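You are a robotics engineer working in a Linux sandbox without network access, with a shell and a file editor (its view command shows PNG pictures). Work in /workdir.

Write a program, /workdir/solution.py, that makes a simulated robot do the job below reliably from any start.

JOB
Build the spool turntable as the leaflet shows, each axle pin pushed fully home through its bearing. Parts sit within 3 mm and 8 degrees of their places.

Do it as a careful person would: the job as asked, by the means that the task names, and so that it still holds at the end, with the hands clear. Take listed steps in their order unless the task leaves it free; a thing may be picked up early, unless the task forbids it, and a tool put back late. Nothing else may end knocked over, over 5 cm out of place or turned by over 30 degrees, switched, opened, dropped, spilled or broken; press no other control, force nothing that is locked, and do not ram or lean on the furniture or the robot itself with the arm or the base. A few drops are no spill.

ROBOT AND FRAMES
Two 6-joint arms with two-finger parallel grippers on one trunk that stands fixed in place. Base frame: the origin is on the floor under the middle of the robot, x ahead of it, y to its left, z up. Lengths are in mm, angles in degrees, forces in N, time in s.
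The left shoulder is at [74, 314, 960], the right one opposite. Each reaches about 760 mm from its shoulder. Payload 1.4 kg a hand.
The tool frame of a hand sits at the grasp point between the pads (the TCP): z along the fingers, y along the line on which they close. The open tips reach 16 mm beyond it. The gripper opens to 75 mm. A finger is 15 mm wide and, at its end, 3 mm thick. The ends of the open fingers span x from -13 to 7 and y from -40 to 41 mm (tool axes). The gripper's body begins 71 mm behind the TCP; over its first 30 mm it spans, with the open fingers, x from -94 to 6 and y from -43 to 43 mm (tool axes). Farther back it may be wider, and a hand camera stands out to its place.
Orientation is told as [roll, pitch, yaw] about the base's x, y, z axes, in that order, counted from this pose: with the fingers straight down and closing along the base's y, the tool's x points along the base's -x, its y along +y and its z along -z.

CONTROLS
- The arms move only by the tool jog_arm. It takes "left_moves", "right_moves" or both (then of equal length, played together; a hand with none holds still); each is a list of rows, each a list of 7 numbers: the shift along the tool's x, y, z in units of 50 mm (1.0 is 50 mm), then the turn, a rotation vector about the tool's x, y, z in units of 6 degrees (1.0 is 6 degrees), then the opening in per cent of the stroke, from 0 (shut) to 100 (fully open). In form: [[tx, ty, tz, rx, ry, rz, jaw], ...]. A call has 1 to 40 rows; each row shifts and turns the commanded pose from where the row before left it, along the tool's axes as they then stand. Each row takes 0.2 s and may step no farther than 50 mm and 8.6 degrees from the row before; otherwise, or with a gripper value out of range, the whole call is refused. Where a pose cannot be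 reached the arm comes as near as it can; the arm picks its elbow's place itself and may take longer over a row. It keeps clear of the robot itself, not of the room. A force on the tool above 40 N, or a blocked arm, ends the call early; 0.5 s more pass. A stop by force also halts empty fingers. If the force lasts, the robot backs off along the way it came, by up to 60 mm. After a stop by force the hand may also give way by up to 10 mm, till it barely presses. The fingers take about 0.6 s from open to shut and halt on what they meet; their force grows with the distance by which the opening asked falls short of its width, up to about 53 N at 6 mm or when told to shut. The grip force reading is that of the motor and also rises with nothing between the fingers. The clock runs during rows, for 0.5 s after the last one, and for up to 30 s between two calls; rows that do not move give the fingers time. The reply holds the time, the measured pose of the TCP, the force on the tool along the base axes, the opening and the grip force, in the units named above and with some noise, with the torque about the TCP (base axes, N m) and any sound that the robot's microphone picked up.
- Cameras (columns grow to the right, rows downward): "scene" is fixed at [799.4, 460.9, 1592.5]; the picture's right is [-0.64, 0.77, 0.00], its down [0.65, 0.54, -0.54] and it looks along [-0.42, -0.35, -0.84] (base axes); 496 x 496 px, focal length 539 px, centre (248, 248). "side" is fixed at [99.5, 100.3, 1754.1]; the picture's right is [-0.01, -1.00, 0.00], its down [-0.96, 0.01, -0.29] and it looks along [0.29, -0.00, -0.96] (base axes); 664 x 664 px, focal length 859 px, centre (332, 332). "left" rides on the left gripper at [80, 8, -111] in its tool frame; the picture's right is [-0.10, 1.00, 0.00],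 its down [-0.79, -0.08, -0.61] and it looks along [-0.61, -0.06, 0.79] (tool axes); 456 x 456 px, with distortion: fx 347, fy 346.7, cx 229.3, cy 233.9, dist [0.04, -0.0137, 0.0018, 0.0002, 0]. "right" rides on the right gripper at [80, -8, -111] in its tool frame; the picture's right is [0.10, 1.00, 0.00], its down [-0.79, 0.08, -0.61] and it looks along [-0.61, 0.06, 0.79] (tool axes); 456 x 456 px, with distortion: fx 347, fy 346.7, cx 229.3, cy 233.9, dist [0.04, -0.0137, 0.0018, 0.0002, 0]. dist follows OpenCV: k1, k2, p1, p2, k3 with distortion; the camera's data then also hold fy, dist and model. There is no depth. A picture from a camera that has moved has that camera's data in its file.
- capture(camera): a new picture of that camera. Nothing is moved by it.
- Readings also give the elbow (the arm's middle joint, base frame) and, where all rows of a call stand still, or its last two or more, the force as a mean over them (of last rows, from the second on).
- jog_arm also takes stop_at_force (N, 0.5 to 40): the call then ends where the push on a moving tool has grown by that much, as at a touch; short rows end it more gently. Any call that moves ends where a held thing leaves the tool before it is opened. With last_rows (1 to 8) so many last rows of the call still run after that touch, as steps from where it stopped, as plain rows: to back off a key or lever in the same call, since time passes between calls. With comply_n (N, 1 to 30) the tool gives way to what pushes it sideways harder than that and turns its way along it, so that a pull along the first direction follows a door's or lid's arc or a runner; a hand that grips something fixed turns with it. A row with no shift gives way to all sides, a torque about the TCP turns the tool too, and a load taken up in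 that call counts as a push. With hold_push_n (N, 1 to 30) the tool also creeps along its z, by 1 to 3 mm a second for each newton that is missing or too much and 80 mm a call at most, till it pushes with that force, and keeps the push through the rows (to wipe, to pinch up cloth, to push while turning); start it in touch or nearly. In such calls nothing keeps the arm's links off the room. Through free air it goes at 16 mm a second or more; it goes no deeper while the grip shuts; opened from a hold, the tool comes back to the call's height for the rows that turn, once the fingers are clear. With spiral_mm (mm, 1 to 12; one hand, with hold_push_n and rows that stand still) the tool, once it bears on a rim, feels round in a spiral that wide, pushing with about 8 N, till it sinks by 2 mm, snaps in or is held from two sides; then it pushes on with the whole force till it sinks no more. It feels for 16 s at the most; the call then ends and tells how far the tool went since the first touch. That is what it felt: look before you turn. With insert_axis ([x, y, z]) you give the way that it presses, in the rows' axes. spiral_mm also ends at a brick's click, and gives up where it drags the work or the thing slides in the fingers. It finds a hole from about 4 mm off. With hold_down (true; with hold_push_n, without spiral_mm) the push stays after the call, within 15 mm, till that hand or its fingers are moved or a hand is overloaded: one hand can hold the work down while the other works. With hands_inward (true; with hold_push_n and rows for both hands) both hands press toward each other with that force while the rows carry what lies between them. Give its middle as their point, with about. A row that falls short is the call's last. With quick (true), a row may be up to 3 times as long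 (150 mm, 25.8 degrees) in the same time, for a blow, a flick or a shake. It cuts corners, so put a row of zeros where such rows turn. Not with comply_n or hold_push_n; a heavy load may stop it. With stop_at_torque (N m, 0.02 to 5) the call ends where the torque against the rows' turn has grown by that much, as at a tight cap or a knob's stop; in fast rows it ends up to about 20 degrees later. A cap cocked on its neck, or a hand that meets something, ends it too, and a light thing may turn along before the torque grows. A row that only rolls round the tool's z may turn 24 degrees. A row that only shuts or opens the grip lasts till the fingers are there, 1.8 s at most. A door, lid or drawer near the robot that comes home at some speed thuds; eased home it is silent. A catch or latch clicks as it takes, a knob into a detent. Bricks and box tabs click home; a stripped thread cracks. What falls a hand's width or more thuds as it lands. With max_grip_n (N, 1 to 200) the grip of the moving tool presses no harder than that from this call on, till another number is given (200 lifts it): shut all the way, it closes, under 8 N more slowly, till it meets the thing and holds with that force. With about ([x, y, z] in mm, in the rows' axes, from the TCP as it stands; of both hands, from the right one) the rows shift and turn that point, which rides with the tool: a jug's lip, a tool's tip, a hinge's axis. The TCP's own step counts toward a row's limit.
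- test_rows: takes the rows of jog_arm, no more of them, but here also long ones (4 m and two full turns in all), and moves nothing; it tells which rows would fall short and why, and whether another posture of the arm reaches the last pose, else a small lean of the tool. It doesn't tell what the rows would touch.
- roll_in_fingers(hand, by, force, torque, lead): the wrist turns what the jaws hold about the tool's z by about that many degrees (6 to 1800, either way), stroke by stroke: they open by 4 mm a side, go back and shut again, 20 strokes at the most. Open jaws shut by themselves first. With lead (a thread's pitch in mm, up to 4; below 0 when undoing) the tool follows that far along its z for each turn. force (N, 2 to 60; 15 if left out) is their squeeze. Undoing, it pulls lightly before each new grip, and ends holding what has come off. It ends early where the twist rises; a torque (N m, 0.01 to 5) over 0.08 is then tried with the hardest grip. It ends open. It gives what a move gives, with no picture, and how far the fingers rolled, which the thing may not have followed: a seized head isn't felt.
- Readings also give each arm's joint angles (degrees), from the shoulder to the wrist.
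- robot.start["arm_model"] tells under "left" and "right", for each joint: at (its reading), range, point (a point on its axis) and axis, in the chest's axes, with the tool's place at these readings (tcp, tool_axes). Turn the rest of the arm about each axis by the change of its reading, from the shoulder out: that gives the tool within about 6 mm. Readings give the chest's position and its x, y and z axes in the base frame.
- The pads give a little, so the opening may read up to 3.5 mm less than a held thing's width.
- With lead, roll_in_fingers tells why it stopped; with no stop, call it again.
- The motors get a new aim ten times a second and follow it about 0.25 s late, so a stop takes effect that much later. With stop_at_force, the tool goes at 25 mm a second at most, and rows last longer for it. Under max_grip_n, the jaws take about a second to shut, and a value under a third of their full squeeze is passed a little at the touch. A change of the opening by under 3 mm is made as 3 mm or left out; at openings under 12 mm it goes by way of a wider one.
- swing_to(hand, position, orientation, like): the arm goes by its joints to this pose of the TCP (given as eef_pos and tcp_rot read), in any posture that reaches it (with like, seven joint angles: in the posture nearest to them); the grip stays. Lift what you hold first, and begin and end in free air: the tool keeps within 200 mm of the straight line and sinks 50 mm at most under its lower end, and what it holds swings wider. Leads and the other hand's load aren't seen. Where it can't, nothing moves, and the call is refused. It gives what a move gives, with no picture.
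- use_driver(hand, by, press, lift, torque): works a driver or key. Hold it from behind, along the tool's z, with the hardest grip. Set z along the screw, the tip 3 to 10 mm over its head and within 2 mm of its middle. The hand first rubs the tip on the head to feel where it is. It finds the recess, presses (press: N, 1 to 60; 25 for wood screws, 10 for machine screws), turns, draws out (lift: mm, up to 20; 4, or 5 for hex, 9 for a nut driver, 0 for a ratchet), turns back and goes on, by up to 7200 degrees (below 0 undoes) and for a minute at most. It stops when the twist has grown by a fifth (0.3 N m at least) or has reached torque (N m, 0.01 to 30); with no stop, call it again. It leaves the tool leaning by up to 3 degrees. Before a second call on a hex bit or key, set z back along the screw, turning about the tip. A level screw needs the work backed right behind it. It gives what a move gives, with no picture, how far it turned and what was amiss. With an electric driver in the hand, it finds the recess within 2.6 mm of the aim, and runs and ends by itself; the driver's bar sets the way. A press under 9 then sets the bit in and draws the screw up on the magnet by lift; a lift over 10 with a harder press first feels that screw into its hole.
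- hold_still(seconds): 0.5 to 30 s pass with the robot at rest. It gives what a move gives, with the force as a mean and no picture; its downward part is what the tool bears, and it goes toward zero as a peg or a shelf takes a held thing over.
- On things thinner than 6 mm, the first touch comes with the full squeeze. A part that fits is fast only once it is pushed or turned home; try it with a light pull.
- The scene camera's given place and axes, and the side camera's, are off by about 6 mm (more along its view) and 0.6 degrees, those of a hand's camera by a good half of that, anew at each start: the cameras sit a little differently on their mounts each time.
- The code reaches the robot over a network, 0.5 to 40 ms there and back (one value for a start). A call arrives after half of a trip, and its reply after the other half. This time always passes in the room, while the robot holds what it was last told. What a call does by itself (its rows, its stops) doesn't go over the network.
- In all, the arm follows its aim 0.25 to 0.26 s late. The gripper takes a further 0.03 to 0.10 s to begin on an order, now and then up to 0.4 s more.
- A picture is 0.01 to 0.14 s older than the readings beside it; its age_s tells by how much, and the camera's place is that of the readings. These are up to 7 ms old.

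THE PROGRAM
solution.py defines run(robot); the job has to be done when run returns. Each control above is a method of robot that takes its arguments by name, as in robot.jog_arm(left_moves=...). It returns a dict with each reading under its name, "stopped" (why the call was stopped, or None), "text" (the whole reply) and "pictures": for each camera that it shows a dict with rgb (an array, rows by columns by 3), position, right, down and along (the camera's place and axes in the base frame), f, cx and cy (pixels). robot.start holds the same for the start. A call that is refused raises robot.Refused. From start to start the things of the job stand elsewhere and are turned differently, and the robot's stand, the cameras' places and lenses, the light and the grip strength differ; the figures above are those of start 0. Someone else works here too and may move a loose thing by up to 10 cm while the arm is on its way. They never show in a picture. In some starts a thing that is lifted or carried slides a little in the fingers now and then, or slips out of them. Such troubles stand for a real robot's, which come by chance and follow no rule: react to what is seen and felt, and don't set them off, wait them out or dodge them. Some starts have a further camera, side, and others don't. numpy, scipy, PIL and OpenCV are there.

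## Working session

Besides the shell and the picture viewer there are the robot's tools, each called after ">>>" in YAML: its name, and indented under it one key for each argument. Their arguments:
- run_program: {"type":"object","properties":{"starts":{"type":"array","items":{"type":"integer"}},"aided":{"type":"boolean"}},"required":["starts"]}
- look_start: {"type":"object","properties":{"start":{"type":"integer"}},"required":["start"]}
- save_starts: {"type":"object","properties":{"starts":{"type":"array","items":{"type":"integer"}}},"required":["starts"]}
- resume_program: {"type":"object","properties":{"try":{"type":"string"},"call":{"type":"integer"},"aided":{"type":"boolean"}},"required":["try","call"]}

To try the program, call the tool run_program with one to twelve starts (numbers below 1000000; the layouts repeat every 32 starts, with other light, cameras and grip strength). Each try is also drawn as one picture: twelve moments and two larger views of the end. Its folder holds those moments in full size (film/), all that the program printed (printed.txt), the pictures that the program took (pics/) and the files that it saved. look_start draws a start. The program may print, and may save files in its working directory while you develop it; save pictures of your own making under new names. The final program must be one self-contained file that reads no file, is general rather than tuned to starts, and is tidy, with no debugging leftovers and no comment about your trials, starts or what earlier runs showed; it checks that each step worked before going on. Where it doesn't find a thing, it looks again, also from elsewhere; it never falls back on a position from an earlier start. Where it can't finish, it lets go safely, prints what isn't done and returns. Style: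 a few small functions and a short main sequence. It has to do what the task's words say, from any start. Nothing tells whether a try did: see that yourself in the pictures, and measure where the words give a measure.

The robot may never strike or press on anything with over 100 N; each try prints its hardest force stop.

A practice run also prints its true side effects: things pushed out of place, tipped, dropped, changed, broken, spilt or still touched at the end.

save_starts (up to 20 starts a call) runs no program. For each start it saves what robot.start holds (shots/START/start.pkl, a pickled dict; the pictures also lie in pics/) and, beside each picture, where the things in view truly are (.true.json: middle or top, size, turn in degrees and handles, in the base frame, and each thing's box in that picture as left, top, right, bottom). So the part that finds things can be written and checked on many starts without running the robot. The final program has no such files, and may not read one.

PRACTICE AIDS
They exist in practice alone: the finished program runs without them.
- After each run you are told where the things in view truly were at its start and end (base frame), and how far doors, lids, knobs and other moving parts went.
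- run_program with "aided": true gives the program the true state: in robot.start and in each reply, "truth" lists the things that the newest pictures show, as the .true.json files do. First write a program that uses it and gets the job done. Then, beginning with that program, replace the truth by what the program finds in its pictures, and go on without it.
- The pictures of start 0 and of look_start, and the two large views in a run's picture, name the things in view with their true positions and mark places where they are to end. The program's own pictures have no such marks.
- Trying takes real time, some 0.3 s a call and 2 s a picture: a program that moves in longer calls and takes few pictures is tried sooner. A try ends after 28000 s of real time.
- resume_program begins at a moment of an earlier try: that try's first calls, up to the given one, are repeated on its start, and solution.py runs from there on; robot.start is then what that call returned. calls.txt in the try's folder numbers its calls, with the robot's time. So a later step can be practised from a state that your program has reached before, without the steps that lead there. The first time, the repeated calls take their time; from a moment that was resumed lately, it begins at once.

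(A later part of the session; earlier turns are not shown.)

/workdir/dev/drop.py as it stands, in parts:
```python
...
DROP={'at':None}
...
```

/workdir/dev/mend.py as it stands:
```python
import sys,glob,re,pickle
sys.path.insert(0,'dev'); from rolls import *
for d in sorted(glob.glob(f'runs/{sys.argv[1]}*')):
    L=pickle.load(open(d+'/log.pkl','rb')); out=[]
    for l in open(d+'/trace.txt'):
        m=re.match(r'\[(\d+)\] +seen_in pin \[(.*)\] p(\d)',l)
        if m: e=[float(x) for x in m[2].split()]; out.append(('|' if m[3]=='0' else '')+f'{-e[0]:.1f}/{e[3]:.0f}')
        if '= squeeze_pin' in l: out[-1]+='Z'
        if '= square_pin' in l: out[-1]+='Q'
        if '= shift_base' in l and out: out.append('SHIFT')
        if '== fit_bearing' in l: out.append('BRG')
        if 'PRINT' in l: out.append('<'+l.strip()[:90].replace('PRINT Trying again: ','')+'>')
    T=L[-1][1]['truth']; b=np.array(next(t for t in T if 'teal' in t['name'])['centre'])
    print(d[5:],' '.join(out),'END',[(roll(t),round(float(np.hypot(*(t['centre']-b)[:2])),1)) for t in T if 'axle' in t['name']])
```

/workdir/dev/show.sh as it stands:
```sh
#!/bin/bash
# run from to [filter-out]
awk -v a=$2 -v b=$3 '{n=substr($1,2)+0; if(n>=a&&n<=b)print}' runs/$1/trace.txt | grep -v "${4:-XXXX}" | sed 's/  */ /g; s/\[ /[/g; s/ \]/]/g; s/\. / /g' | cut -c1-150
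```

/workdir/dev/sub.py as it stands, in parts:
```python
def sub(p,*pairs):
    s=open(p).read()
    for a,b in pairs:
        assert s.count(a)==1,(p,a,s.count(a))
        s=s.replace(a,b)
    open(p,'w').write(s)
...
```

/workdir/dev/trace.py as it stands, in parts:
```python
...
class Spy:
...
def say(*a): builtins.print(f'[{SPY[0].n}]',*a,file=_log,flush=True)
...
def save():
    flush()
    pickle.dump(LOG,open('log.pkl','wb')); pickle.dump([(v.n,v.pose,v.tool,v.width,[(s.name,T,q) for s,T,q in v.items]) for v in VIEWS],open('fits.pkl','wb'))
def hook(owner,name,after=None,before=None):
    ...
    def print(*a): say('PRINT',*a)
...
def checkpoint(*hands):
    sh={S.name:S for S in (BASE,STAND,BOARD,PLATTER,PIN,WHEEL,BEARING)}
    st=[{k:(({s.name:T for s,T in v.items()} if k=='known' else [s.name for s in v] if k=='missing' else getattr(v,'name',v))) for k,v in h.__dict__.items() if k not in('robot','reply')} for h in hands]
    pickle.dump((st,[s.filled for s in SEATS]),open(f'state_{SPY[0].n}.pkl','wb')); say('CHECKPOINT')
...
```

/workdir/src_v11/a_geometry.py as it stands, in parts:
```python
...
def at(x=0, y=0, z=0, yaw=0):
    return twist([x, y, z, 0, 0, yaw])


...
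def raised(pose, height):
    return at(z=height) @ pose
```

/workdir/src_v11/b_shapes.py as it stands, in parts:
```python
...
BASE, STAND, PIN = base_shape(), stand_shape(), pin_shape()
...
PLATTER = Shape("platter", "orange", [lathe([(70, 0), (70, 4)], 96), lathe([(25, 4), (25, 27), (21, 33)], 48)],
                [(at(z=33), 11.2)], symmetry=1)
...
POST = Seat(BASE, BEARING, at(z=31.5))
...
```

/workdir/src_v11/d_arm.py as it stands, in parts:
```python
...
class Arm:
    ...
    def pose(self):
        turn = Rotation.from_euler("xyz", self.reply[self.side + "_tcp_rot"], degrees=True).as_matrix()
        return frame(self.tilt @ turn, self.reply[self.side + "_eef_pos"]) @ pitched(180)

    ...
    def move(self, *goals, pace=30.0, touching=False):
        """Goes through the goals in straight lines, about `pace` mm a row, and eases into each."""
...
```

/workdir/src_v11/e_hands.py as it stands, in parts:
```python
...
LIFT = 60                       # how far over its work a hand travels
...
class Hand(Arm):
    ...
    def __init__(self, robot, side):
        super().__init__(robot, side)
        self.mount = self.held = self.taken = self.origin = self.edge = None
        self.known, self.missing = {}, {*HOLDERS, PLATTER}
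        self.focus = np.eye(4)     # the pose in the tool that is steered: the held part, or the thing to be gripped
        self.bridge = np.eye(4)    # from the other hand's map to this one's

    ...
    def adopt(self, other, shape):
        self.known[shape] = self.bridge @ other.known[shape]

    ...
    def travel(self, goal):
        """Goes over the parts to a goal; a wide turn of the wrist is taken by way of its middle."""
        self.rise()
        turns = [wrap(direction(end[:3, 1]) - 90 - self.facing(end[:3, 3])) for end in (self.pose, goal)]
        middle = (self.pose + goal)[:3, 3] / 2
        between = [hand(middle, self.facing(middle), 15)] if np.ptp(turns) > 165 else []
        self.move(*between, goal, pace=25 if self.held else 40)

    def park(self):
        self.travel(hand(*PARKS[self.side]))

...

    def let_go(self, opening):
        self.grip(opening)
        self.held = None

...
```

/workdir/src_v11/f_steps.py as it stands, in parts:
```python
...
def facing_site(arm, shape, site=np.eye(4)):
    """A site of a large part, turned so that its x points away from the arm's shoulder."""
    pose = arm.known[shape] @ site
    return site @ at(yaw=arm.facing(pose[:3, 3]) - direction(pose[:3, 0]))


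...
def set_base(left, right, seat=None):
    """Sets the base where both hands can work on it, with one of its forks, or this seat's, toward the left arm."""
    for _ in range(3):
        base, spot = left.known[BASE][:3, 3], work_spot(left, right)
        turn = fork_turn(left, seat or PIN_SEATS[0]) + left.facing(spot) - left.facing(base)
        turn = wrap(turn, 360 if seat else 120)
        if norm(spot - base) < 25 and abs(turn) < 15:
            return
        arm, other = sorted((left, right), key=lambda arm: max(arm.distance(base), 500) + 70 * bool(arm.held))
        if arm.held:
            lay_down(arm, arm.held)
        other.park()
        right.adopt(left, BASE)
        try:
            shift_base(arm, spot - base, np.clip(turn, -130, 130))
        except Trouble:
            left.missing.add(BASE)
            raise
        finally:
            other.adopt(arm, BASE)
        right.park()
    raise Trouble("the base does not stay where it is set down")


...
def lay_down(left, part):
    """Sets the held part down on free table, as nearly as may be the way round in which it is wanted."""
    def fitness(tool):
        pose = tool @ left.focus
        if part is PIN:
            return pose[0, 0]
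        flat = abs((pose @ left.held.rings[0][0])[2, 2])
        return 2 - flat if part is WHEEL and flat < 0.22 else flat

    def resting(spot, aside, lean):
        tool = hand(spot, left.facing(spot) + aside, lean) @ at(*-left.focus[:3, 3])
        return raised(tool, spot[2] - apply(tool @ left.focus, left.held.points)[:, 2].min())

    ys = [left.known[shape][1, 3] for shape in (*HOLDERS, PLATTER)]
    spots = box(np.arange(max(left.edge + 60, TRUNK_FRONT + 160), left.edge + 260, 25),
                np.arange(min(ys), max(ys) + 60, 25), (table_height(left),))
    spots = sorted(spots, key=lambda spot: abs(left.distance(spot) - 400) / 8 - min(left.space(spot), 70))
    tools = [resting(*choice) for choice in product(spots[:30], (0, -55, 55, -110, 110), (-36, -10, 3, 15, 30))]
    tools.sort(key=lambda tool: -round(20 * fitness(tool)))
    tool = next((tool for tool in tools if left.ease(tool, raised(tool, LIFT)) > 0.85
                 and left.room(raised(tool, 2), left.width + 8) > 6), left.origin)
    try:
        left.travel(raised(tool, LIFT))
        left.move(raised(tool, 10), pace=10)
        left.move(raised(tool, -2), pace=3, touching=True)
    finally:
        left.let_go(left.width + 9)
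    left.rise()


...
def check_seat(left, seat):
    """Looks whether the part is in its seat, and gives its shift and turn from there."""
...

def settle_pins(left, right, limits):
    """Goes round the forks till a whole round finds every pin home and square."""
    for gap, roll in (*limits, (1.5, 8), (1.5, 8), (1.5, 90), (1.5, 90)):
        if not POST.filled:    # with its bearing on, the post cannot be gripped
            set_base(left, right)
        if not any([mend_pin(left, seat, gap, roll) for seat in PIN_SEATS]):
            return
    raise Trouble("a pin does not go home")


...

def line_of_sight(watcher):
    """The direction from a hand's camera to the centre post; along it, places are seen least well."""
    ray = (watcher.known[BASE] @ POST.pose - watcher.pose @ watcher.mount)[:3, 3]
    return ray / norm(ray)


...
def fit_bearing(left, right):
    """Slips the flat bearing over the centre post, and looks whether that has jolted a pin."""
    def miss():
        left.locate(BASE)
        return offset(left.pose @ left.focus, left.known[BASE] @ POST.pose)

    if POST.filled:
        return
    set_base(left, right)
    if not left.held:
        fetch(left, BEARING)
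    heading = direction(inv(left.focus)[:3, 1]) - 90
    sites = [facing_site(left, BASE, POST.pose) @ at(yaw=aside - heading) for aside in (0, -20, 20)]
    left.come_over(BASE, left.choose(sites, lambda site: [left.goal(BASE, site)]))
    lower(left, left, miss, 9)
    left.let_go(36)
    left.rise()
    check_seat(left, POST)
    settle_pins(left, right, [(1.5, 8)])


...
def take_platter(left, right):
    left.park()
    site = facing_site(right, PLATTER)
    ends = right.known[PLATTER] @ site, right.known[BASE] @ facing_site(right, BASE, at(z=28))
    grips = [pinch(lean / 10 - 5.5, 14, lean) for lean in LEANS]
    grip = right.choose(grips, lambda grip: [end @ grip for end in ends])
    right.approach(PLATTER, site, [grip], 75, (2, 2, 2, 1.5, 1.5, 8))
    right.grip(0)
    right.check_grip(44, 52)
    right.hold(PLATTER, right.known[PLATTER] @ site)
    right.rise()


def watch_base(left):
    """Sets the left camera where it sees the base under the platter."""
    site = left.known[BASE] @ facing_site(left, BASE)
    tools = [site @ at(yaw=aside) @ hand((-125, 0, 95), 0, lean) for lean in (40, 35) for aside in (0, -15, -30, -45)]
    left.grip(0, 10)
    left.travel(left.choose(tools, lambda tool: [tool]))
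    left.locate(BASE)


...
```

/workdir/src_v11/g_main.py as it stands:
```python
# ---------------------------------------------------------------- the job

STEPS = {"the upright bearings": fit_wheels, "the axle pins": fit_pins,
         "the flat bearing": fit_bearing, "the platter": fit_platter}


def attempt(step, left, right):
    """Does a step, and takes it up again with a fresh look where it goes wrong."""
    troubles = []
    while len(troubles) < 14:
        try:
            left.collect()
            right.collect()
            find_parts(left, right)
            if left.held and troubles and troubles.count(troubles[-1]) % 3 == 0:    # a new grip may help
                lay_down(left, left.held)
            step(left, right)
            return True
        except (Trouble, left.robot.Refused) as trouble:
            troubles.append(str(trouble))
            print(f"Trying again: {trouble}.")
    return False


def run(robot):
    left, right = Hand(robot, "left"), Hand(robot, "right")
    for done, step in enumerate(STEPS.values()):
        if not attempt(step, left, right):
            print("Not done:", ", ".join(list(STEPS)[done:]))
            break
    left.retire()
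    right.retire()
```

```bash
cd /workdir
python3 - <<'E'
import sys; sys.path.insert(0,'dev')
from sub import sub
sub('src/e_hands.py',
("self.mount = self.held = self.taken = self.origin = self.edge = None\n",
 "self.mount = self.held = self.taken = self.origin = self.edge = None\n        self.depot = None          # where the platter stood before this hand brought it over the base\n"),
('''    def let_go(self, opening):
''','''    def put_down(self, tool):
        """Carries the held part to the table, on which it rests with the tool in this pose."""
        self.travel(raised(tool, LIFT))
        self.move(raised(tool, 10), pace=10)
        self.move(raised(tool, -2), pace=3, touching=True)

    def let_go(self, opening):
'''))
sub('src/f_steps.py',
('''        left.travel(raised(tool, LIFT))
        left.move(raised(tool, 10), pace=10)
        left.move(raised(tool, -2), pace=3, touching=True)
''','''        left.put_down(tool)
'''),
("def settle_pins(left, right, limits):","def settle_pins(left, right, limits=((1.5, 8),)):"),
('''def line_of_sight(watcher):''','''def recheck_pins(left, right):
    """Looks whether work at the centre post has jolted a pin, and mends it."""
    if not attempt(settle_pins, left, right, tries=3):
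        print("Not done: making sure that the pins are still home")


def line_of_sight(watcher):'''),
('''    """Slips the flat bearing over the centre post, and looks whether that has jolted a pin."""''',
 '''    """Slips the flat bearing over the centre post, unless it is there."""'''),
('''    settle_pins(left, right, [(1.5, 8)])
''','''    recheck_pins(left, right)
'''),
('''    ends = right.known[PLATTER] @ site, right.known[BASE] @ facing_site(right, BASE, at(z=28))
''','''    seat = right.known[BASE] @ facing_site(right, BASE, at(z=28))
    ends = right.known[PLATTER] @ site, seat if right.depot is None else right.depot
'''),
('''def watch_base(left):''','''def put_back(left, right):
    """After a mishap over the base: returns the platter to the table, and looks after what it may have jolted."""
    if not right.held:
        take_platter(left, right)
    right.put_down(right.depot @ inv(right.focus))
    right.let_go(75)
    right.known[PLATTER], right.depot = right.depot, None
    right.park()
    recheck_pins(left, right)
    check_seat(left, POST)


def watch_base(left):'''),
('''    right.adopt(left, BASE)
    if not right.held:
        take_platter(left, right)
    watch_base(left)
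    right.adopt(left, BASE)
''','''    if right.depot is not None:
        put_back(left, right)
    fit_bearing(left, right)
    right.adopt(left, BASE)
    if not right.held:
        take_platter(left, right)
    watch_base(left)
    right.adopt(left, BASE)
    right.depot = right.origin @ right.focus
'''))
sub('src/g_main.py',
("def attempt(step, left, right):","def attempt(step, left, right, tries=14):"),
("len(troubles) < 14","len(troubles) < tries"))
E
cat > dev/m10.py <<'E'
# full pipeline; the platter is dropped over the base (in the carry or while it is lowered), in some starts twice
_run=run
hook(globals(),'attempt',None,lambda step,l,r,**k: (checkpoint(l,r),say('==',step.__name__,round(l.reply['clock']))))
hook(globals(),'put_back',lambda *a: say('= put back done'),lambda *a: say('= put_back'))
COUNT={}
def _wb(r,l):
    k=COUNT['p']=COUNT.get('p',-1)+1
    if k==0 or (k==1 and RNG.uniform()<.4): DROP['at']=RNG.uniform(.6,1); DROP['skip']=int(RNG.choice([0,1,1,2]))
hook(globals(),'watch_base',_wb)
def run(robot):
    global RNG
    robot=Spy(robot); RNG=np.random.default_rng(int(abs(robot.start['left_wrist_force'][0]*10+robot.start['left_eef_pos'][0]*10)))
    try:
        _run(robot)
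        robot.capture(camera='scene'); say('END',LOG[-2][1]['clock'])
    except Exception:
        import traceback; say('CRASH',traceback.format_exc()); raise
    finally: save()
E
./mk.sh m10 && diff -r src src_v11 | grep -c '^[<>]'
```

```text
46
```

>>> run_program:
  starts: [4024,4101,4104,4107,4110,4115,4122,4125]
  aided: true

```text
start 4024: the program ran to its end; ended at 1077 s after 496 calls; force stops 0; side effects: none; picture: runs/043_start4024/film.png
truly, at the start (base frame, mm): teal turntable base middle [418.0, 76.0, 748.0], turned -103.0 degrees; skate bearing middle [556.0, 368.0, 750.0], turned -155.0 degrees; yellow axle pin middle [443.0, 311.0, 745.0], turned -108.0 degrees; skate bearing middle [549.0, 322.0, 750.0], turned -156.0 degrees; yellow axle pin middle [428.0, 267.0, 745.0], turned -108.0 degrees; skate bearing middle [541.0, 277.0, 750.0], turned -156.0 degrees; yellow axle pin middle [414.0, 223.0, 745.0], turned -108.0 degrees; skate bearing middle [534.0, 234.0, 751.0], turned -99.0 degrees; orange spool platter middle [453.0, -127.0, 746.0], turned -75.0 degrees; pin board middle [428.0, 267.0, 736.0], turned -108.0 degrees; bearing stand middle [545.0, 301.0, 741.0], turned -99.0 degrees; red scrap tray middle [510.0, 620.0, 741.0], turned -90.0 degrees; turntable leaflet middle [729.0, 285.0, 863.0], turned -90.0 degrees
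truly, at the end (base frame, mm): teal turntable base middle [425.0, 74.0, 748.0], turned 176.0 degrees; skate bearing middle [387.0, 99.0, 746.0], turned 55.0 degrees; yellow axle pin middle [421.0, 21.0, 747.0], turned -4.0 degrees; skate bearing middle [422.0, 28.0, 746.0], turned 175.0 degrees; yellow axle pin middle [381.0, 103.0, 747.0], turned -123.0 degrees; skate bearing middle [466.0, 94.0, 747.0], turned 119.0 degrees; yellow axle pin middle [473.0, 98.0, 747.0], turned 118.0 degrees; skate bearing middle [425.0, 74.0, 761.0], turned -123.0 degrees; orange spool platter middle [424.0, 74.0, 774.0], turned -38.0 degrees; pin board middle [428.0, 267.0, 736.0], turned -108.0 degrees; bearing stand middle [543.0, 299.0, 741.0], turned -101.0 degrees; red scrap tray middle [510.0, 620.0, 741.0], turned -90.0 degrees

start 4101: the program ran to its end; ended at 1008 s after 445 calls; force stops 0; side effects: none; picture: runs/043_start4101/film.png
truly, at the start (base frame, mm): teal turntable base middle [492.0, -71.0, 748.0], turned 126.0 degrees; skate bearing middle [637.0, 228.0, 750.0], turned -147.0 degrees; yellow axle pin middle [458.0, 224.0, 745.0], turned -108.0 degrees; skate bearing middle [635.0, 183.0, 750.0], turned -148.0 degrees; yellow axle pin middle [444.0, 181.0, 745.0], turned -108.0 degrees; skate bearing middle [634.0, 137.0, 750.0], turned -148.0 degrees; yellow axle pin middle [429.0, 137.0, 745.0], turned -108.0 degrees; skate bearing middle [633.0, 93.0, 751.0], turned -92.0 degrees; orange spool platter middle [508.0, -286.0, 746.0], turned -157.0 degrees; pin board middle [443.0, 181.0, 736.0], turned -108.0 degrees; bearing stand middle [635.0, 161.0, 741.0], turned -92.0 degrees
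truly, at the end (base frame, mm): teal turntable base middle [448.0, -1.0, 748.0], turned 52.0 degrees; skate bearing middle [442.0, -47.0, 746.0], turned -6.0 degrees; yellow axle pin middle [441.0, -54.0, 747.0], turned -9.0 degrees; skate bearing middle [412.0, 26.0, 746.0], turned 52.0 degrees; yellow axle pin middle [407.0, 31.0, 747.0], turned -128.0 degrees; skate bearing middle [491.0, 16.0, 746.0], turned -68.0 degrees; yellow axle pin middle [497.0, 19.0, 747.0], turned 112.0 degrees; skate bearing middle [448.0, -1.0, 761.0], turned -112.0 degrees; orange spool platter middle [448.0, -1.0, 774.0], turned -127.0 degrees; pin board middle [443.0, 181.0, 736.0], turned -108.0 degrees; red scrap tray middle [560.0, 520.0, 741.0], turned -90.0 degrees; blue silicone sock middle [520.0, 650.0, 744.0], turned -90.0 degrees; knurled collar middle [450.0, 700.0, 736.0], turned -90.0 degrees

start 4104: the program ran to its end; ended at 1287 s after 572 calls; force stops 0; side effects: none; picture: runs/043_start4104/film.png
truly, at the start (base frame, mm): teal turntable base middle [510.0, 8.0, 748.0], turned 166.0 degrees; skate bearing middle [567.0, 315.0, 750.0], turned -156.0 degrees; yellow axle pin middle [416.0, 319.0, 745.0], turned -64.0 degrees; skate bearing middle [559.0, 269.0, 750.0], turned -156.0 degrees; yellow axle pin middle [436.0, 278.0, 745.0], turned -64.0 degrees; skate bearing middle [551.0, 224.0, 750.0], turned -157.0 degrees; yellow axle pin middle [457.0, 236.0, 745.0], turned -64.0 degrees; skate bearing middle [543.0, 181.0, 751.0], turned -100.0 degrees; orange spool platter middle [520.0, -257.0, 746.0], turned 163.0 degrees; pin board middle [436.0, 278.0, 736.0], turned -64.0 degrees; bearing stand middle [555.0, 248.0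, 741.0], turned -100.0 degrees
truly, at the end (base frame, mm): teal turntable base middle [441.0, 14.0, 748.0], turned 55.0 degrees; skate bearing middle [404.0, 41.0, 746.0], turned -125.0 degrees; yellow axle pin middle [436.0, -39.0, 747.0], turned -5.0 degrees; skate bearing middle [437.0, -31.0, 746.0], turned -4.0 degrees; yellow axle pin middle [398.0, 45.0, 747.0], turned -126.0 degrees; skate bearing middle [483.0, 33.0, 746.0], turned -65.0 degrees; yellow axle pin middle [489.0, 36.0, 747.0], turned 115.0 degrees; skate bearing middle [441.0, 14.0, 761.0], turned -123.0 degrees; orange spool platter middle [442.0, 14.0, 774.0], turned -167.0 degrees; pin board middle [436.0, 278.0, 736.0], turned -64.0 degrees; red scrap tray middle [510.0, 570.0, 741.0], turned -90.0 degrees; bearing stand middle [555.0, 248.0, 741.0], turned -100.0 degrees

start 4107: the program ran to its end; ended at 1326 s after 603 calls; force stops 0; side effects: none; picture: runs/043_start4107/film.png
truly, at the start (base frame, mm): teal turntable base middle [380.0, 62.0, 748.0], turned -110.0 degrees; skate bearing middle [505.0, 287.0, 750.0], turned -133.0 degrees; yellow axle pin middle [378.0, 372.0, 745.0], turned -102.0 degrees; skate bearing middle [515.0, 242.0, 750.0], turned -134.0 degrees; yellow axle pin middle [368.0, 327.0, 745.0], turned -102.0 degrees; skate bearing middle [525.0, 197.0, 750.0], turned -135.0 degrees; yellow axle pin middle [358.0, 282.0, 745.0], turned -102.0 degrees; skate bearing middle [534.0, 154.0, 751.0], turned -78.0 degrees; orange spool platter middle [357.0, -172.0, 746.0], turned -117.0 degrees; pin board middle [368.0, 327.0, 736.0], turned -102.0 degrees; bearing stand middle [520.0, 220.0, 741.0], turned -78.0 degrees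; red scrap tray middle [460.0, 620.0, 741.0], turned -90.0 degrees; turntable leaflet middle [679.0, 285.0, 863.0], turned -90.0 degrees
truly, at the end (base frame, mm): teal turntable base middle [425.0, 56.0, 748.0], turned 57.0 degrees; skate bearing middle [386.0, 82.0, 746.0], turned 56.0 degrees; yellow axle pin middle [473.0, 80.0, 747.0], turned 114.0 degrees; skate bearing middle [466.0, 77.0, 747.0], turned -63.0 degrees; yellow axle pin middle [381.0, 86.0, 747.0], turned -124.0 degrees; skate bearing middle [422.0, 11.0, 746.0], turned 176.0 degrees; yellow axle pin middle [422.0, 3.0, 747.0], turned -4.0 degrees; skate bearing middle [425.0, 56.0, 761.0], turned -93.0 degrees; orange spool platter middle [425.0, 56.0, 774.0], turned -79.0 degrees; pin board middle [368.0, 327.0, 736.0], turned -102.0 degrees; bearing stand middle [518.0, 222.0, 741.0], turned -78.0 degrees; red scrap tray middle [460.0, 620.0, 741.0], turned -90.0 degrees; turntable leaflet middle [679.0, 285.0, 863.0], turned -90.0 degrees

start 4110: the program ran to its end; ended at 1554 s after 721 calls; force stops 0; side effects: none; picture: runs/043_start4110/film.png
truly, at the start (base frame, mm): teal turntable base middle [386.0, -46.0, 748.0], turned -107.0 degrees; skate bearing middle [508.0, 99.0, 750.0], turned -131.0 degrees; yellow axle pin middle [341.0, 192.0, 745.0], turned -77.0 degrees; skate bearing middle [520.0, 54.0, 750.0], turned -131.0 degrees; yellow axle pin middle [351.0, 147.0, 745.0], turned -77.0 degrees; skate bearing middle [532.0, 10.0, 750.0], turned -132.0 degrees; yellow axle pin middle [361.0, 102.0, 745.0], turned -77.0 degrees; skate bearing middle [544.0, -32.0, 751.0], turned -75.0 degrees; orange spool platter middle [487.0,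 -339.0, 746.0], turned -44.0 degrees; pin board middle [351.0, 147.0, 736.0], turned -77.0 degrees; bearing stand middle [526.0, 33.0, 741.0], turned -75.0 degrees
truly, at the end (base frame, mm): teal turntable base middle [412.0, -21.0, 748.0], turned 166.0 degrees; skate bearing middle [401.0, -65.0, 746.0], turned 166.0 degrees; yellow axle pin middle [399.0, -73.0, 747.0], turned -13.0 degrees; skate bearing middle [379.0, 11.0, 746.0], turned 46.0 degrees; yellow axle pin middle [374.0, 16.0, 747.0], turned -134.0 degrees; skate bearing middle [456.0, -8.0, 746.0], turned 106.0 degrees; yellow axle pin middle [463.0, -7.0, 747.0], turned 105.0 degrees; skate bearing middle [412.0, -21.0, 761.0], turned -90.0 degrees; orange spool platter middle [412.0, -21.0, 774.0], turned 7.0 degrees; pin board middle [351.0, 147.0, 736.0], turned -77.0 degrees; red scrap tray middle [510.0, 470.0, 741.0], turned -90.0 degrees

start 4115: the program ran to its end; ended at 1693 s after 765 calls; force stops 0; side effects: none; picture: runs/043_start4115/film.png
truly, at the start (base frame, mm): teal turntable base middle [344.0, 65.0, 748.0], turned 122.0 degrees; skate bearing middle [532.0, 249.0, 750.0], turned -166.0 degrees; yellow axle pin middle [303.0, 315.0, 745.0], turned -93.0 degrees; skate bearing middle [517.0, 206.0, 750.0], turned -166.0 degrees; yellow axle pin middle [301.0, 269.0, 745.0], turned -93.0 degrees; skate bearing middle [501.0, 163.0, 750.0], turned -167.0 degrees; yellow axle pin middle [298.0, 223.0, 745.0], turned -93.0 degrees; skate bearing middle [486.0, 121.0, 751.0], turned -110.0 degrees; orange spool platter middle [370.0, -216.0, 746.0], turned 168.0 degrees; pin board middle [300.0, 269.0, 736.0], turned -93.0 degrees; bearing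 stand middle [509.0, 185.0, 741.0], turned -110.0 degrees; turntable leaflet middle [679.0, 285.0, 863.0], turned -90.0 degrees; red scrap tray middle [460.0, 620.0, 741.0], turned -90.0 degrees
truly, at the end (base frame, mm): teal turntable base middle [430.0, -22.0, 748.0], turned 57.0 degrees; skate bearing middle [392.0, 3.0, 746.0], turned -123.0 degrees; yellow axle pin middle [428.0, -74.0, 747.0], turned -2.0 degrees; skate bearing middle [428.0, -67.0, 746.0], turned 177.0 degrees; yellow axle pin middle [386.0, 7.0, 747.0], turned -124.0 degrees; skate bearing middle [471.0, -1.0, 746.0], turned -63.0 degrees; yellow axle pin middle [478.0, 3.0, 747.0], turned 118.0 degrees; skate bearing middle [430.0, -22.0, 761.0], turned -123.0 degrees; orange spool platter middle [430.0, -22.0, 774.0], turned -171.0 degrees; pin board middle [300.0, 269.0, 736.0], turned -93.0 degrees; bearing stand middle [507.0, 185.0, 741.0], turned -111.0 degrees; red scrap tray middle [460.0, 620.0, 741.0], turned -90.0 degrees; turntable leaflet middle [679.0, 285.0, 863.0], turned -90.0 degrees

start 4122: the program ran to its end; ended at 1550 s after 696 calls; force stops 0; side effects: none; picture: runs/043_start4122/film.png
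truly, at the start (base frame, mm): teal turntable base middle [533.0, 36.0, 748.0], turned -61.0 degrees; skate bearing middle [588.0, 336.0, 750.0], turned -136.0 degrees; yellow axle pin middle [453.0, 343.0, 745.0], turned -76.0 degrees; skate bearing middle [596.0, 290.0, 750.0], turned -137.0 degrees; yellow axle pin middle [464.0, 299.0, 745.0], turned -76.0 degrees; skate bearing middle [603.0, 245.0, 750.0], turned -138.0 degrees; yellow axle pin middle [476.0, 254.0, 745.0], turned -76.0 degrees; skate bearing middle [610.0, 202.0, 751.0], turned -81.0 degrees; orange spool platter middle [572.0, -215.0, 746.0], turned -58.0 degrees; pin board middle [464.0, 299.0, 736.0], turned -76.0 degrees; bearing stand middle [599.0, 269.0, 741.0], turned -81.0 degrees
truly, at the end (base frame, mm): teal turntable base middle [495.0, 26.0, 748.0], turned 178.0 degrees; skate bearing middle [494.0, -20.0, 746.0], turned 177.0 degrees; yellow axle pin middle [494.0, -27.0, 747.0], turned -1.0 degrees; skate bearing middle [456.0, 50.0, 747.0], turned -120.0 degrees; yellow axle pin middle [450.0, 54.0, 747.0], turned -121.0 degrees; skate bearing middle [535.0, 48.0, 746.0], turned 119.0 degrees; yellow axle pin middle [542.0, 51.0, 747.0], turned 118.0 degrees; skate bearing middle [495.0, 26.0, 761.0], turned -108.0 degrees; orange spool platter middle [496.0, 26.0, 774.0], turned -39.0 degrees; pin board middle [464.0, 299.0, 736.0], turned -76.0 degrees; bearing stand middle [598.0, 269.0, 741.0], turned -81.0 degrees

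start 4125: the program ran to its end; ended at 1093 s after 489 calls; force stops 0; side effects: none; picture: runs/043_start4125/film.png
truly, at the start (base frame, mm): teal turntable base middle [503.0, 59.0, 748.0], turned -11.0 degrees; skate bearing middle [509.0, 369.0, 750.0], turned -130.0 degrees; yellow axle pin middle [420.0, 279.0, 745.0], turned -112.0 degrees; skate bearing middle [521.0, 325.0, 750.0], turned -131.0 degrees; yellow axle pin middle [403.0, 237.0, 745.0], turned -112.0 degrees; skate bearing middle [534.0, 281.0, 750.0], turned -131.0 degrees; yellow axle pin middle [386.0, 194.0, 745.0], turned -112.0 degrees; skate bearing middle [546.0, 238.0, 751.0], turned -74.0 degrees; orange spool platter middle [422.0, -161.0, 746.0], turned -30.0 degrees; red scrap tray middle [510.0, 620.0, 741.0], turned -90.0 degrees; pin board middle [402.0, 237.0, 736.0], turned -112.0 degrees; blue silicone sock middle [470.0, 750.0, 744.0], turned -90.0 degrees; bearing stand middle [527.0, 304.0, 741.0], turned -74.0 degrees; winder leaflet middle [731.0, -140.0, 863.0], turned 90.0 degrees
truly, at the end (base frame, mm): teal turntable base middle [430.0, 46.0, 748.0], turned 58.0 degrees; skate bearing middle [391.0, 70.0, 747.0], turned -117.0 degrees; yellow axle pin middle [477.0, 71.0, 747.0], turned 118.0 degrees; skate bearing middle [470.0, 67.0, 746.0], turned -62.0 degrees; yellow axle pin middle [385.0, 75.0, 747.0], turned -123.0 degrees; skate bearing middle [428.0, 0.0, 746.0], turned -2.0 degrees; yellow axle pin middle [428.0, -7.0, 747.0], turned -1.0 degrees; skate bearing middle [430.0, 46.0, 761.0], turned -104.0 degrees; orange spool platter middle [429.0, 46.0, 774.0], turned -7.0 degrees; pin board middle [402.0, 237.0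, 736.0], turned -112.0 degrees; bearing stand middle [524.0, 304.0, 741.0], turned -76.0 degrees; red scrap tray middle [510.0, 620.0, 741.0], turned -90.0 degrees
```

```bash
cd /workdir && python3 dev/mend.py 043 | sed 's/stopped in row [0-9]* (\(left\|right\) hand): the held thing left the tool; [a-z]*/SLIP \1/g'; for d in runs/043_*; do echo "--- $d"; awk '/== fit_platter/{f=1} f' $d/trace.txt | grep "= put\|INJECT\|PRINT\|seen_in bear\|seen_in flat\|letgo\|= take\|= sq" | sed 's/  */ /g' | cut -c1-110; done
```

```text
043_start4024 |1.6/17Z 1.4/5Z 1.6/5Z |1.0/16Z 0.5/8Q 0.7/3 |0.0/15Q 0.5/-0 0.7/2 |0.6/1 0.6/0 0.7/3 BRG |0.4/2 0.5/-0 0.8/3 <[340] the platter is not where it was.> <[361] injected drop.> <[366] the platter is not where it was.> <[387] the platter is not to be seen.> |1.2/-10Q 0.5/1 1.0/13Q |0.1/6 0.5/1 0.8/-2 END [(0, 53.2), (0, 52.7), (5, 53.7)]
043_start4101 |1.6/7Z 1.7/5Z 1.8/13Z |0.6/16Q 0.3/7Q 0.7/12Q |0.1/1 0.6/1 0.5/-5 BRG |0.7/1 0.6/2 0.1/-5 <[337] injected drop.> <[342] the platter is not where it was.> |0.8/-11Q 0.3/3 0.8/9Q |0.8/-1 0.4/3 0.8/-5 END [(3, 53.5), (0, 52.0), (8, 52.9)]
043_start4104 |0.3/-2 0.7/25Z 1.0/-2Z |0.7/-5 0.6/15Q 0.2/-3 |0.6/-6Q 0.7/0 0.5/-3 |0.6/-4 0.7/1 0.5/-3 BRG |0.7/-4 0.7/2 0.5/-3 <[331] injected drop.> |0.6/-17Q 0.6/-10Q 2.3/-12Z |0.8/-6 0.9/-12Q 0.2/-12Q |0.8/-6 0.8/4 0.7/2 <[470] injected drop.> <[475] the platter is not where it was.> |1.0/-22Q 0.8/6 0.8/1 |0.9/0 0.8/6 0.7/1 END [(3, 53.2), (0, 53.0), (3, 52.8)]
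043_start4107 <[136] the left hand did not get into line with the base.> SHIFT SHIFT |1.3/-3Z 1.7/9Z 1.8/6Z |0.9/2 0.8/16Q -0.0/4 |0.8/2 0.8/4 0.0/3 BRG |0.9/2 0.9/6 -0.1/4 <[383] injected drop.> <[388] the platter is not where it was.> |0.7/4 0.9/-10Q 0.6/-1 |0.8/5 1.2/5 0.6/0 <[456] injected drop.> <[461] the platter is not where it was.> |0.7/8Q 1.2/16Q 0.5/-0 |1.0/-5 1.2/-33Q 0.6/-1 |1.0/-5 1.1/17Q 0.5/-0 |0.9/-4 1.1/16 0.6/-1 END [(42, 53.7), (8, 53.3), (3, 53.1)]
043_start4110 <[64] SLIP left > <[111] the left hand did not get into line with the flat bearing.> <[159] the left hand did not get into line with the flat bearing.> <[193] the left hand missed its grip.> SHIFT SHIFT |1.5/-6Z 2.5/1Z 1.4/5Z |1.2/-13Z 0.6/16Q 0.7/8Q |0.7/-11Q 0.5/-3 0.2/-4 |-0.1/2 0.6/-3 0.4/-4 BRG |0.7/1 0.6/-3 0.7/-4 <[569] SLIP right> <[574] the platter is not where it was.> <[588] injected drop.> |0.6/1 0.6/-3 0.1/-3 <[635] injected drop.> <[640] the platter is not where it was.> |0.7/1 0.6/-4 1.0/-1 <[683] SLIP right> END [(0, 53.6), (8, 53.0), (8, 52.9)]
043_start4115 <[291] the left hand did not get into line with the base.> |1.3/-12Z 1.1/-1Z 1.7/4Z |1.1/-11Z 1.3/-14Z 0.6/13Q |1.3/-10Z 0.7/-13Q 2.4/-6Z |0.6/-10Q 0.9/-1 0.3/-1 |0.7/5 0.8/-2 0.3/-2 BRG |0.5/5 0.9/-1 0.3/-1 <[530] injected drop.> <[535] the platter is not where it was.> |0.5/5 0.7/-3 0.8/3 <[583] injected drop.> |1.3/25Q 2.7/-14Z 0.6/11Q |1.3/16Q <[673] the left hand did not get into line with the base.> |1.2/16Q 0.8/-13Q 0.7/-6 |1.3/16Q 0.6/-2 0.4/-5 |0.8/2 0.7/-2 0.5/-6 END [(8, 52.0), (3, 52.7), (0, 54.1)]
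043_start4122 <[244] the left hand did not get into line with the base.> |2.1/-8Z 2.4/-19Z 2.4/-12Z |0.8/-19Q 1.1/17Z 0.8/-1 |1.5/-5Z 0.8/-9Q 1.2/-12Q |1.1/-5 0.9/2 1.1/4 BRG |1.1/-5 0.9/2 1.1/4 <[454] injected drop.> <[459] the platter is not where it was.> |1.0/-12Q <[508] the left hand did not get into line with the base.> |1.0/-12Q 0.9/2 1.0/7 |1.0/-2 0.9/1 1.0/7 <[544] the right hand cannot reach [ 644. -150.  823.].> <[563] injected drop.> |0.9/3 1.1/-7 1.7/15Z |1.0/12Q 1.3/-18Q 0.3/16Q |0.6/-1 0.9/3 0.5/5 END [(0, 53.0), (8, 53.0), (0, 53.2)]
043_start4125 |2.1/1Z 1.2/-16Z 2.0/-2Z |0.7/24Q 0.8/-24Q 0.8/-11Q |0.7/-1 0.8/-3 1.0/3 BRG |0.7/-2 0.7/-3 1.0/3 <[350] injected drop.> <[355] the platter is not where it was.> |0.6/-1 1.6/4Z 0.8/-8Q |1.0/-6 0.4/10Q 0.9/6 |1.0/-9Q 0.5/3 0.9/8 |0.9/5 0.4/3 0.9/8 END [(8, 53.2), (8, 53.5), (8, 53.0)]
--- runs/043_start4024
[336] = take_platter ['left', 'right']
[340] PRINT Trying again: the platter is not where it was.
[343] = take_platter ['left', 'right']
[361] INJECTED DROP of platter at [415. 92. 830.]
[361] PRINT Trying again: injected drop.
[362] = put_back
[362] = take_platter ['left', 'right']
[366] PRINT Trying again: the platter is not where it was.
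[387] PRINT Trying again: the platter is not to be seen.
[398] = put_back
[398] = take_platter ['left', 'right']
[411] letgo platter [-1.0, 0.2, 0.8]
[417] = square_pin ['left', '']
[436] = square_pin ['left', '']
[458] seen_in flat bearing [-0. 0.1 0.1 -0.2 -0.1 -0. ] p q0.96
[458] = put back done
[458] = take_platter ['left', 'right']
[490] letgo platter [0.0, -0.3, 0.0]
--- runs/043_start4101
[322] = take_platter ['left', 'right']
[337] INJECTED DROP of platter at [460. -6. 841.]
[337] PRINT Trying again: injected drop.
[338] = put_back
[338] = take_platter ['left', 'right']
[342] PRINT Trying again: the platter is not where it was.
[345] = put_back
[345] = take_platter ['left', 'right']
[358] letgo platter [-1.1, 0.0, 0.5]
[364] = square_pin ['left', '']
[386] = square_pin ['left', '']
[407] seen_in flat bearing [ 0.1 0.2 0. 0. -0.3 -0. ] p q0.96
[407] = put back done
[407] = take_platter ['left', 'right']
[439] letgo platter [0.0, -1.1, -0.8]
--- runs/043_start4104
[310] = take_platter ['left', 'right']
[331] INJECTED DROP of platter at [427. 34. 814.]
[331] PRINT Trying again: injected drop.
[332] = put_back
[332] = take_platter ['left', 'right']
[348] letgo platter [-0.6, -0.4, -0.3]
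[354] = square_pin ['left', '']
[373] = square_pin ['left', '']
[394] = squeeze_pin ['left', '', np.float64(2.0)]
[412] = square_pin ['left', '']
[432] = square_pin ['left', '']
[452] seen_in flat bearing [-0.1 0. -0.1 0.2 0.1 -0. ] p q0.97
[452] = put back done
[452] = take_platter ['left', 'right']
[470] INJECTED DROP of platter at [438. 23. 830.]
[470] PRINT Trying again: injected drop.
[471] = put_back
[471] = take_platter ['left', 'right']
[475] PRINT Trying again: the platter is not where it was.
[478] = put_back
[478] = take_platter ['left', 'right']
[491] letgo platter [0.7, 0.9, 0.3]
[497] = square_pin ['left', '']
[541] seen_in flat bearing [-0.1 0.2 -0. 0.3 0.1 -0. ] p q0.97
[541] = put back done
[541] = take_platter ['left', 'right']
[566] letgo platter [-1.6, -1.3, 0.1]
--- runs/043_start4107
[365] = take_platter ['left', 'right']
[383] INJECTED DROP of platter at [423. 52. 826.]
[383] PRINT Trying again: injected drop.
[384] = put_back
[384] = take_platter ['left', 'right']
[388] PRINT Trying again: the platter is not where it was.
[391] = put_back
[391] = take_platter ['left', 'right']
[404] letgo platter [0.1, -0.7, 0.5]
[413] = square_pin ['left', '']
[441] seen_in flat bearing [-0. 0.3 -0.1 0.2 0.2 -0. ] p q0.99
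[441] = put back done
[441] = take_platter ['left', 'right']
[456] INJECTED DROP of platter at [435. 45. 836.]
[456] PRINT Trying again: injected drop.
[457] = put_back
[457] = take_platter ['left', 'right']
[461] PRINT Trying again: the platter is not where it was.
[464] = put_back
[464] = take_platter ['left', 'right']
[477] letgo platter [-0.4, -0.7, -0.2]
[483] = square_pin ['left', '']
[499] = square_pin ['left', '']
[523] = square_pin ['left', '']
[543] = square_pin ['left', '']
[570] seen_in flat bearing [-0.1 0. 0. 0. 0.3 -0. ] p q0.97
[570] = put back done
[570] = take_platter ['left', 'right']
[597] letgo platter [-1.1, -0.6, -0.6]
--- runs/043_start4110
[555] = take_platter ['left', 'right']
[569] PRINT Trying again: stopped in row 7 (right hand): the held thing left the tool; the commanded pose is n
[570] = put_back
[570] = take_platter ['left', 'right']
[574] PRINT Trying again: the platter is not where it was.
[577] = put_back
[577] = take_platter ['left', 'right']
[588] INJECTED DROP of platter at [ 466. -258. 808.]
[588] PRINT Trying again: injected drop.
[589] = put_back
[589] = take_platter ['left', 'right']
[602] letgo platter [0.4, 0.6, 1.4]
[615] seen_in flat bearing [ 0.1 -0. 0.1 -0.2 -0.1 0. ] p q0.97
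[615] = put back done
[615] = take_platter ['left', 'right']
[635] INJECTED DROP of platter at [411. -19. 826.]
[635] PRINT Trying again: injected drop.
[636] = put_back
[636] = take_platter ['left', 'right']
[640] PRINT Trying again: the platter is not where it was.
[643] = put_back
[643] = take_platter ['left', 'right']
[659] letgo platter [-1.5, 0.1, 0.3]
[672] seen_in flat bearing [-0.1 -0.1 0.1 -0.2 -0. 0. ] p q0.95
[672] = put back done
[672] = take_platter ['left', 'right']
[683] PRINT Trying again: stopped in row 9 (right hand): the held thing left the tool; the commanded pose is n
[684] = take_platter ['left', 'right']
[715] letgo platter [-0.6, -1.2, -0.8]
--- runs/043_start4115
[514] = take_platter ['left', 'right']
[530] INJECTED DROP of platter at [420. -25. 837.]
[530] PRINT Trying again: injected drop.
[531] = put_back
[531] = take_platter ['left', 'right']
[535] PRINT Trying again: the platter is not where it was.
[538] = put_back
[538] = take_platter ['left', 'right']
[551] letgo platter [-1.5, 0.1, -0.6]
[564] seen_in flat bearing [ 0.1 0.1 0.1 -0.1 -0.3 -0. ] p q0.96
[564] = put back done
[564] = take_platter ['left', 'right']
[583] INJECTED DROP of platter at [414. 7. 811.]
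[583] PRINT Trying again: injected drop.
[584] = put_back
[584] = take_platter ['left', 'right']
[600] letgo platter [0.0, -1.2, -0.8]
[606] = square_pin ['left', '']
[620] = squeeze_pin ['left', '', np.float64(3.0)]
[633] = square_pin ['left', '']
[646] = square_pin ['left', '']
[673] PRINT Trying again: the left hand did not get into line with the base.
[677] = square_pin ['left', '']
[692] = square_pin ['left', '']
[708] = square_pin ['left', '']
[736] seen_in flat bearing [-0. 0.1 0.1 -0.2 -0.6 -0. ] p q0.96
[736] = put back done
[736] = take_platter ['left', 'right']
[759] letgo platter [-0.2, -0.5, -1.1]
--- runs/043_start4122
[437] = take_platter ['left', 'right']
[454] INJECTED DROP of platter at [496. 32. 832.]
[454] PRINT Trying again: injected drop.
[455] = put_back
[455] = take_platter ['left', 'right']
[459] PRINT Trying again: the platter is not where it was.
[462] = put_back
[462] = take_platter ['left', 'right']
[475] letgo platter [0.4, -0.6, -1.1]
[481] = square_pin ['left', '']
[508] PRINT Trying again: the left hand did not get into line with the base.
[512] = square_pin ['left', '']
[540] seen_in flat bearing [-0.2 0. -0. 0.1 0.3 -0. ] p q0.97
[540] = put back done
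[540] = take_platter ['left', 'right']
[544] PRINT Trying again: the right hand cannot reach [ 644. -150. 823.].
[544] = take_platter ['left', 'right']
[563] INJECTED DROP of platter at [495. 34. 819.]
[563] PRINT Trying again: injected drop.
[564] = put_back
[564] = take_platter ['left', 'right']
[579] letgo platter [-1.5, -0.7, 1.3]
[591] = squeeze_pin ['left', '', np.float64(2.0)]
[608] = square_pin ['left', '']
[624] = square_pin ['left', '']
[643] = square_pin ['left', '']
[665] seen_in flat bearing [-0. 0. 0. 0.3 0.2 0.1] p q0.97
[665] = put back done
[665] = take_platter ['left', 'right']
[690] letgo platter [-0.9, 0.7, 0.0]
--- runs/043_start4125
[329] = take_platter ['left', 'right']
[350] INJECTED DROP of platter at [422. 55. 824.]
[350] PRINT Trying again: injected drop.
[351] = put_back
[351] = take_platter ['left', 'right']
[355] PRINT Trying again: the platter is not where it was.
[358] = put_back
[358] = take_platter ['left', 'right']
[371] letgo platter [-1.2, -0.9, 1.8]
[380] = squeeze_pin ['left', '', np.float64(2.0)]
[394] = square_pin ['left', '']
[411] = square_pin ['left', '']
[428] = square_pin ['left', '']
[456] seen_in flat bearing [-0. 0.2 -0. 0.6 0.2 -0. ] p q0.96
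[456] = put back done
[456] = take_platter ['left', 'right']
[483] letgo platter [0.1, -0.7, -0.4]
```

```bash
cd /workdir && dev/show.sh 043_start4024 358 402 "nudge"; ls runs/043_start4024/ov | awk -F. '$1>=360 && $1<=400' | tr '\n' ' '; echo; dev/show.sh 043_start4107 478 572 "nudge\|track"
```

```text
[358] = lower ['right', 'left', '', '']
[359] track platter q0.90 [431.5 53 808.9 -3.4 1.9 46.6] moved [-10.6 -18.5 -1.7 -3.6 2.2 -0.1]
[359] offset [5.6 -18.6 46.6 -3.7 -1.2 0.] true [4 -17 47.]
[361] INJECTED DROP of platter at [415 92 830.]
[361] TROUBLE in lower : injected drop
[361] PRINT Trying again: injected drop.
[362] grip right 0 -> 0.0 39.3
[362] = put_back
[362] = take_platter ['left', 'right']
[364] grip right 75 -> 75.0 0.0
[366] track platter q0.22 [434.2 23.9 811.5 -0.7 -1.7 45.9] moved [-31.9 -45.3 -1.5 -0.9 -1.4 -0.]
[366] TROUBLE in take_platter : the platter is not where it was
[366] PRINT Trying again: the platter is not where it was.
[369] discover platter None
[371] discover platter None
[373] discover platter None
[375] discover platter None
[377] discover platter None
[379] discover platter None
[381] discover platter None
[383] discover platter None
[385] discover platter None
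[387] discover platter None
[387] PRINT Trying again: the platter is not to be seen.
[390] discover platter None
[392] discover platter None
[394] discover platter None
[396] discover platter None
[398] discover platter [465.4 54.9 753.8 15.1 10.3 1.]
[398] = put_back
[398] = take_platter ['left', 'right']
[400] grip right 75 -> 75.0 0.1
[402] track platter q0.78 [468.8 44.9 755.9 14.3 10.5 1.] moved [2.8 -9 5.1 -0.8 0.2 -0.]
0366.jpg 0369.jpg 0371.jpg 0373.jpg 0375.jpg 0377.jpg 0379.jpg 0381.jpg 0383.jpg 0385.jpg 0387.jpg 0390.jpg 0392.jpg 0394.jpg 0396.jpg 0398.jpg 
[478] grip right 75 -> 74.8 0.0
[480] CHECKPOINT
[480] == settle_pins 1052
[483] seen_in pin [-0.7 0.6 -0.5 8.3 -0.5 -0.4] p0 q0.68
[483] = square_pin ['left', '']
[484] grip left 26 -> 26.0 0.1
[493] steered [0.1 0.3 0.3 -0.3 -0.4 -0.5] lean 15 j3 74
[494] grip left 0 -> 14.0 5.4
[495] grip left 26 -> 26.0 0.0
[499] seen_in pin [-1.2 -0.7 -0.6 16.4 -0.2 0.3] p1 q0.82
[499] = square_pin ['left', '']
[500] grip left 26 -> 26.0 0.0
[511] steered [0.2 0 -0.5 0.5 -0.2 -0.3] lean 15 j3 74
[512] grip left 0 -> 18.8 7.7
[513] grip left 26 -> 25.6 0.2
[517] seen_in pin [-0.5 -0.1 -0.1 -0.4 -0.2 -0.1] p2 q0.83
[520] seen_in pin [-1 0.1 -0.2 -5 -0.3 -0.2] p0 q0.85
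[523] seen_in pin [-1.2 -0.2 -0.3 -32.9 0.2 -0.1] p1 q0.79
[523] = square_pin ['left', '']
[524] grip left 26 -> 25.6 0.0
[531] steered [-0 -0.1 -1.1 0.2 -0.3 -0.] lean 15 j3 74
[532] grip left 0 -> 18.8 7.3
[533] grip left 26 -> 25.6 0.0
[537] seen_in pin [-0.6 -0.2 -0.1 -1 -0.1 0.1] p2 q0.81
[540] seen_in pin [-1 0.1 -0.2 -4.7 0.1 0.1] p0 q0.84
[543] seen_in pin [-1.1 -0.5 -0.4 16.9 0.3 0.2] p1 q0.82
[543] = square_pin ['left', '']
[544] grip left 26 -> 25.6 0.0
[554] steered [-1.2 -0.1 -0.7 -0.1 0.4 -0.8] lean 15 j3 74
[555] grip left 0 -> 18.8 6.6
[556] grip left 26 -> 25.6 0.1
[560] seen_in pin [-0.5 -0.1 -0 -0.1 -0.3 -0.1] p2 q0.83
[563] seen_in pin [-0.9 0.2 -0.1 -4.4 -0.1 -0.2] p0 q0.82
[566] seen_in pin [-1.1 -0.3 -0.2 16.2 0.2 0.] p1 q0.79
[569] seen_in pin [-0.6 -0.2 -0.1 -1.3 -0.2 0.] p2 q0.87
[570] seen_in flat bearing [-0.1 0 0 0 0.3 -0.] p q0.97
[570] = put back done
[570] = take_platter ['left', 'right']
[572] grip right 75 -> 74.8 0.1
```

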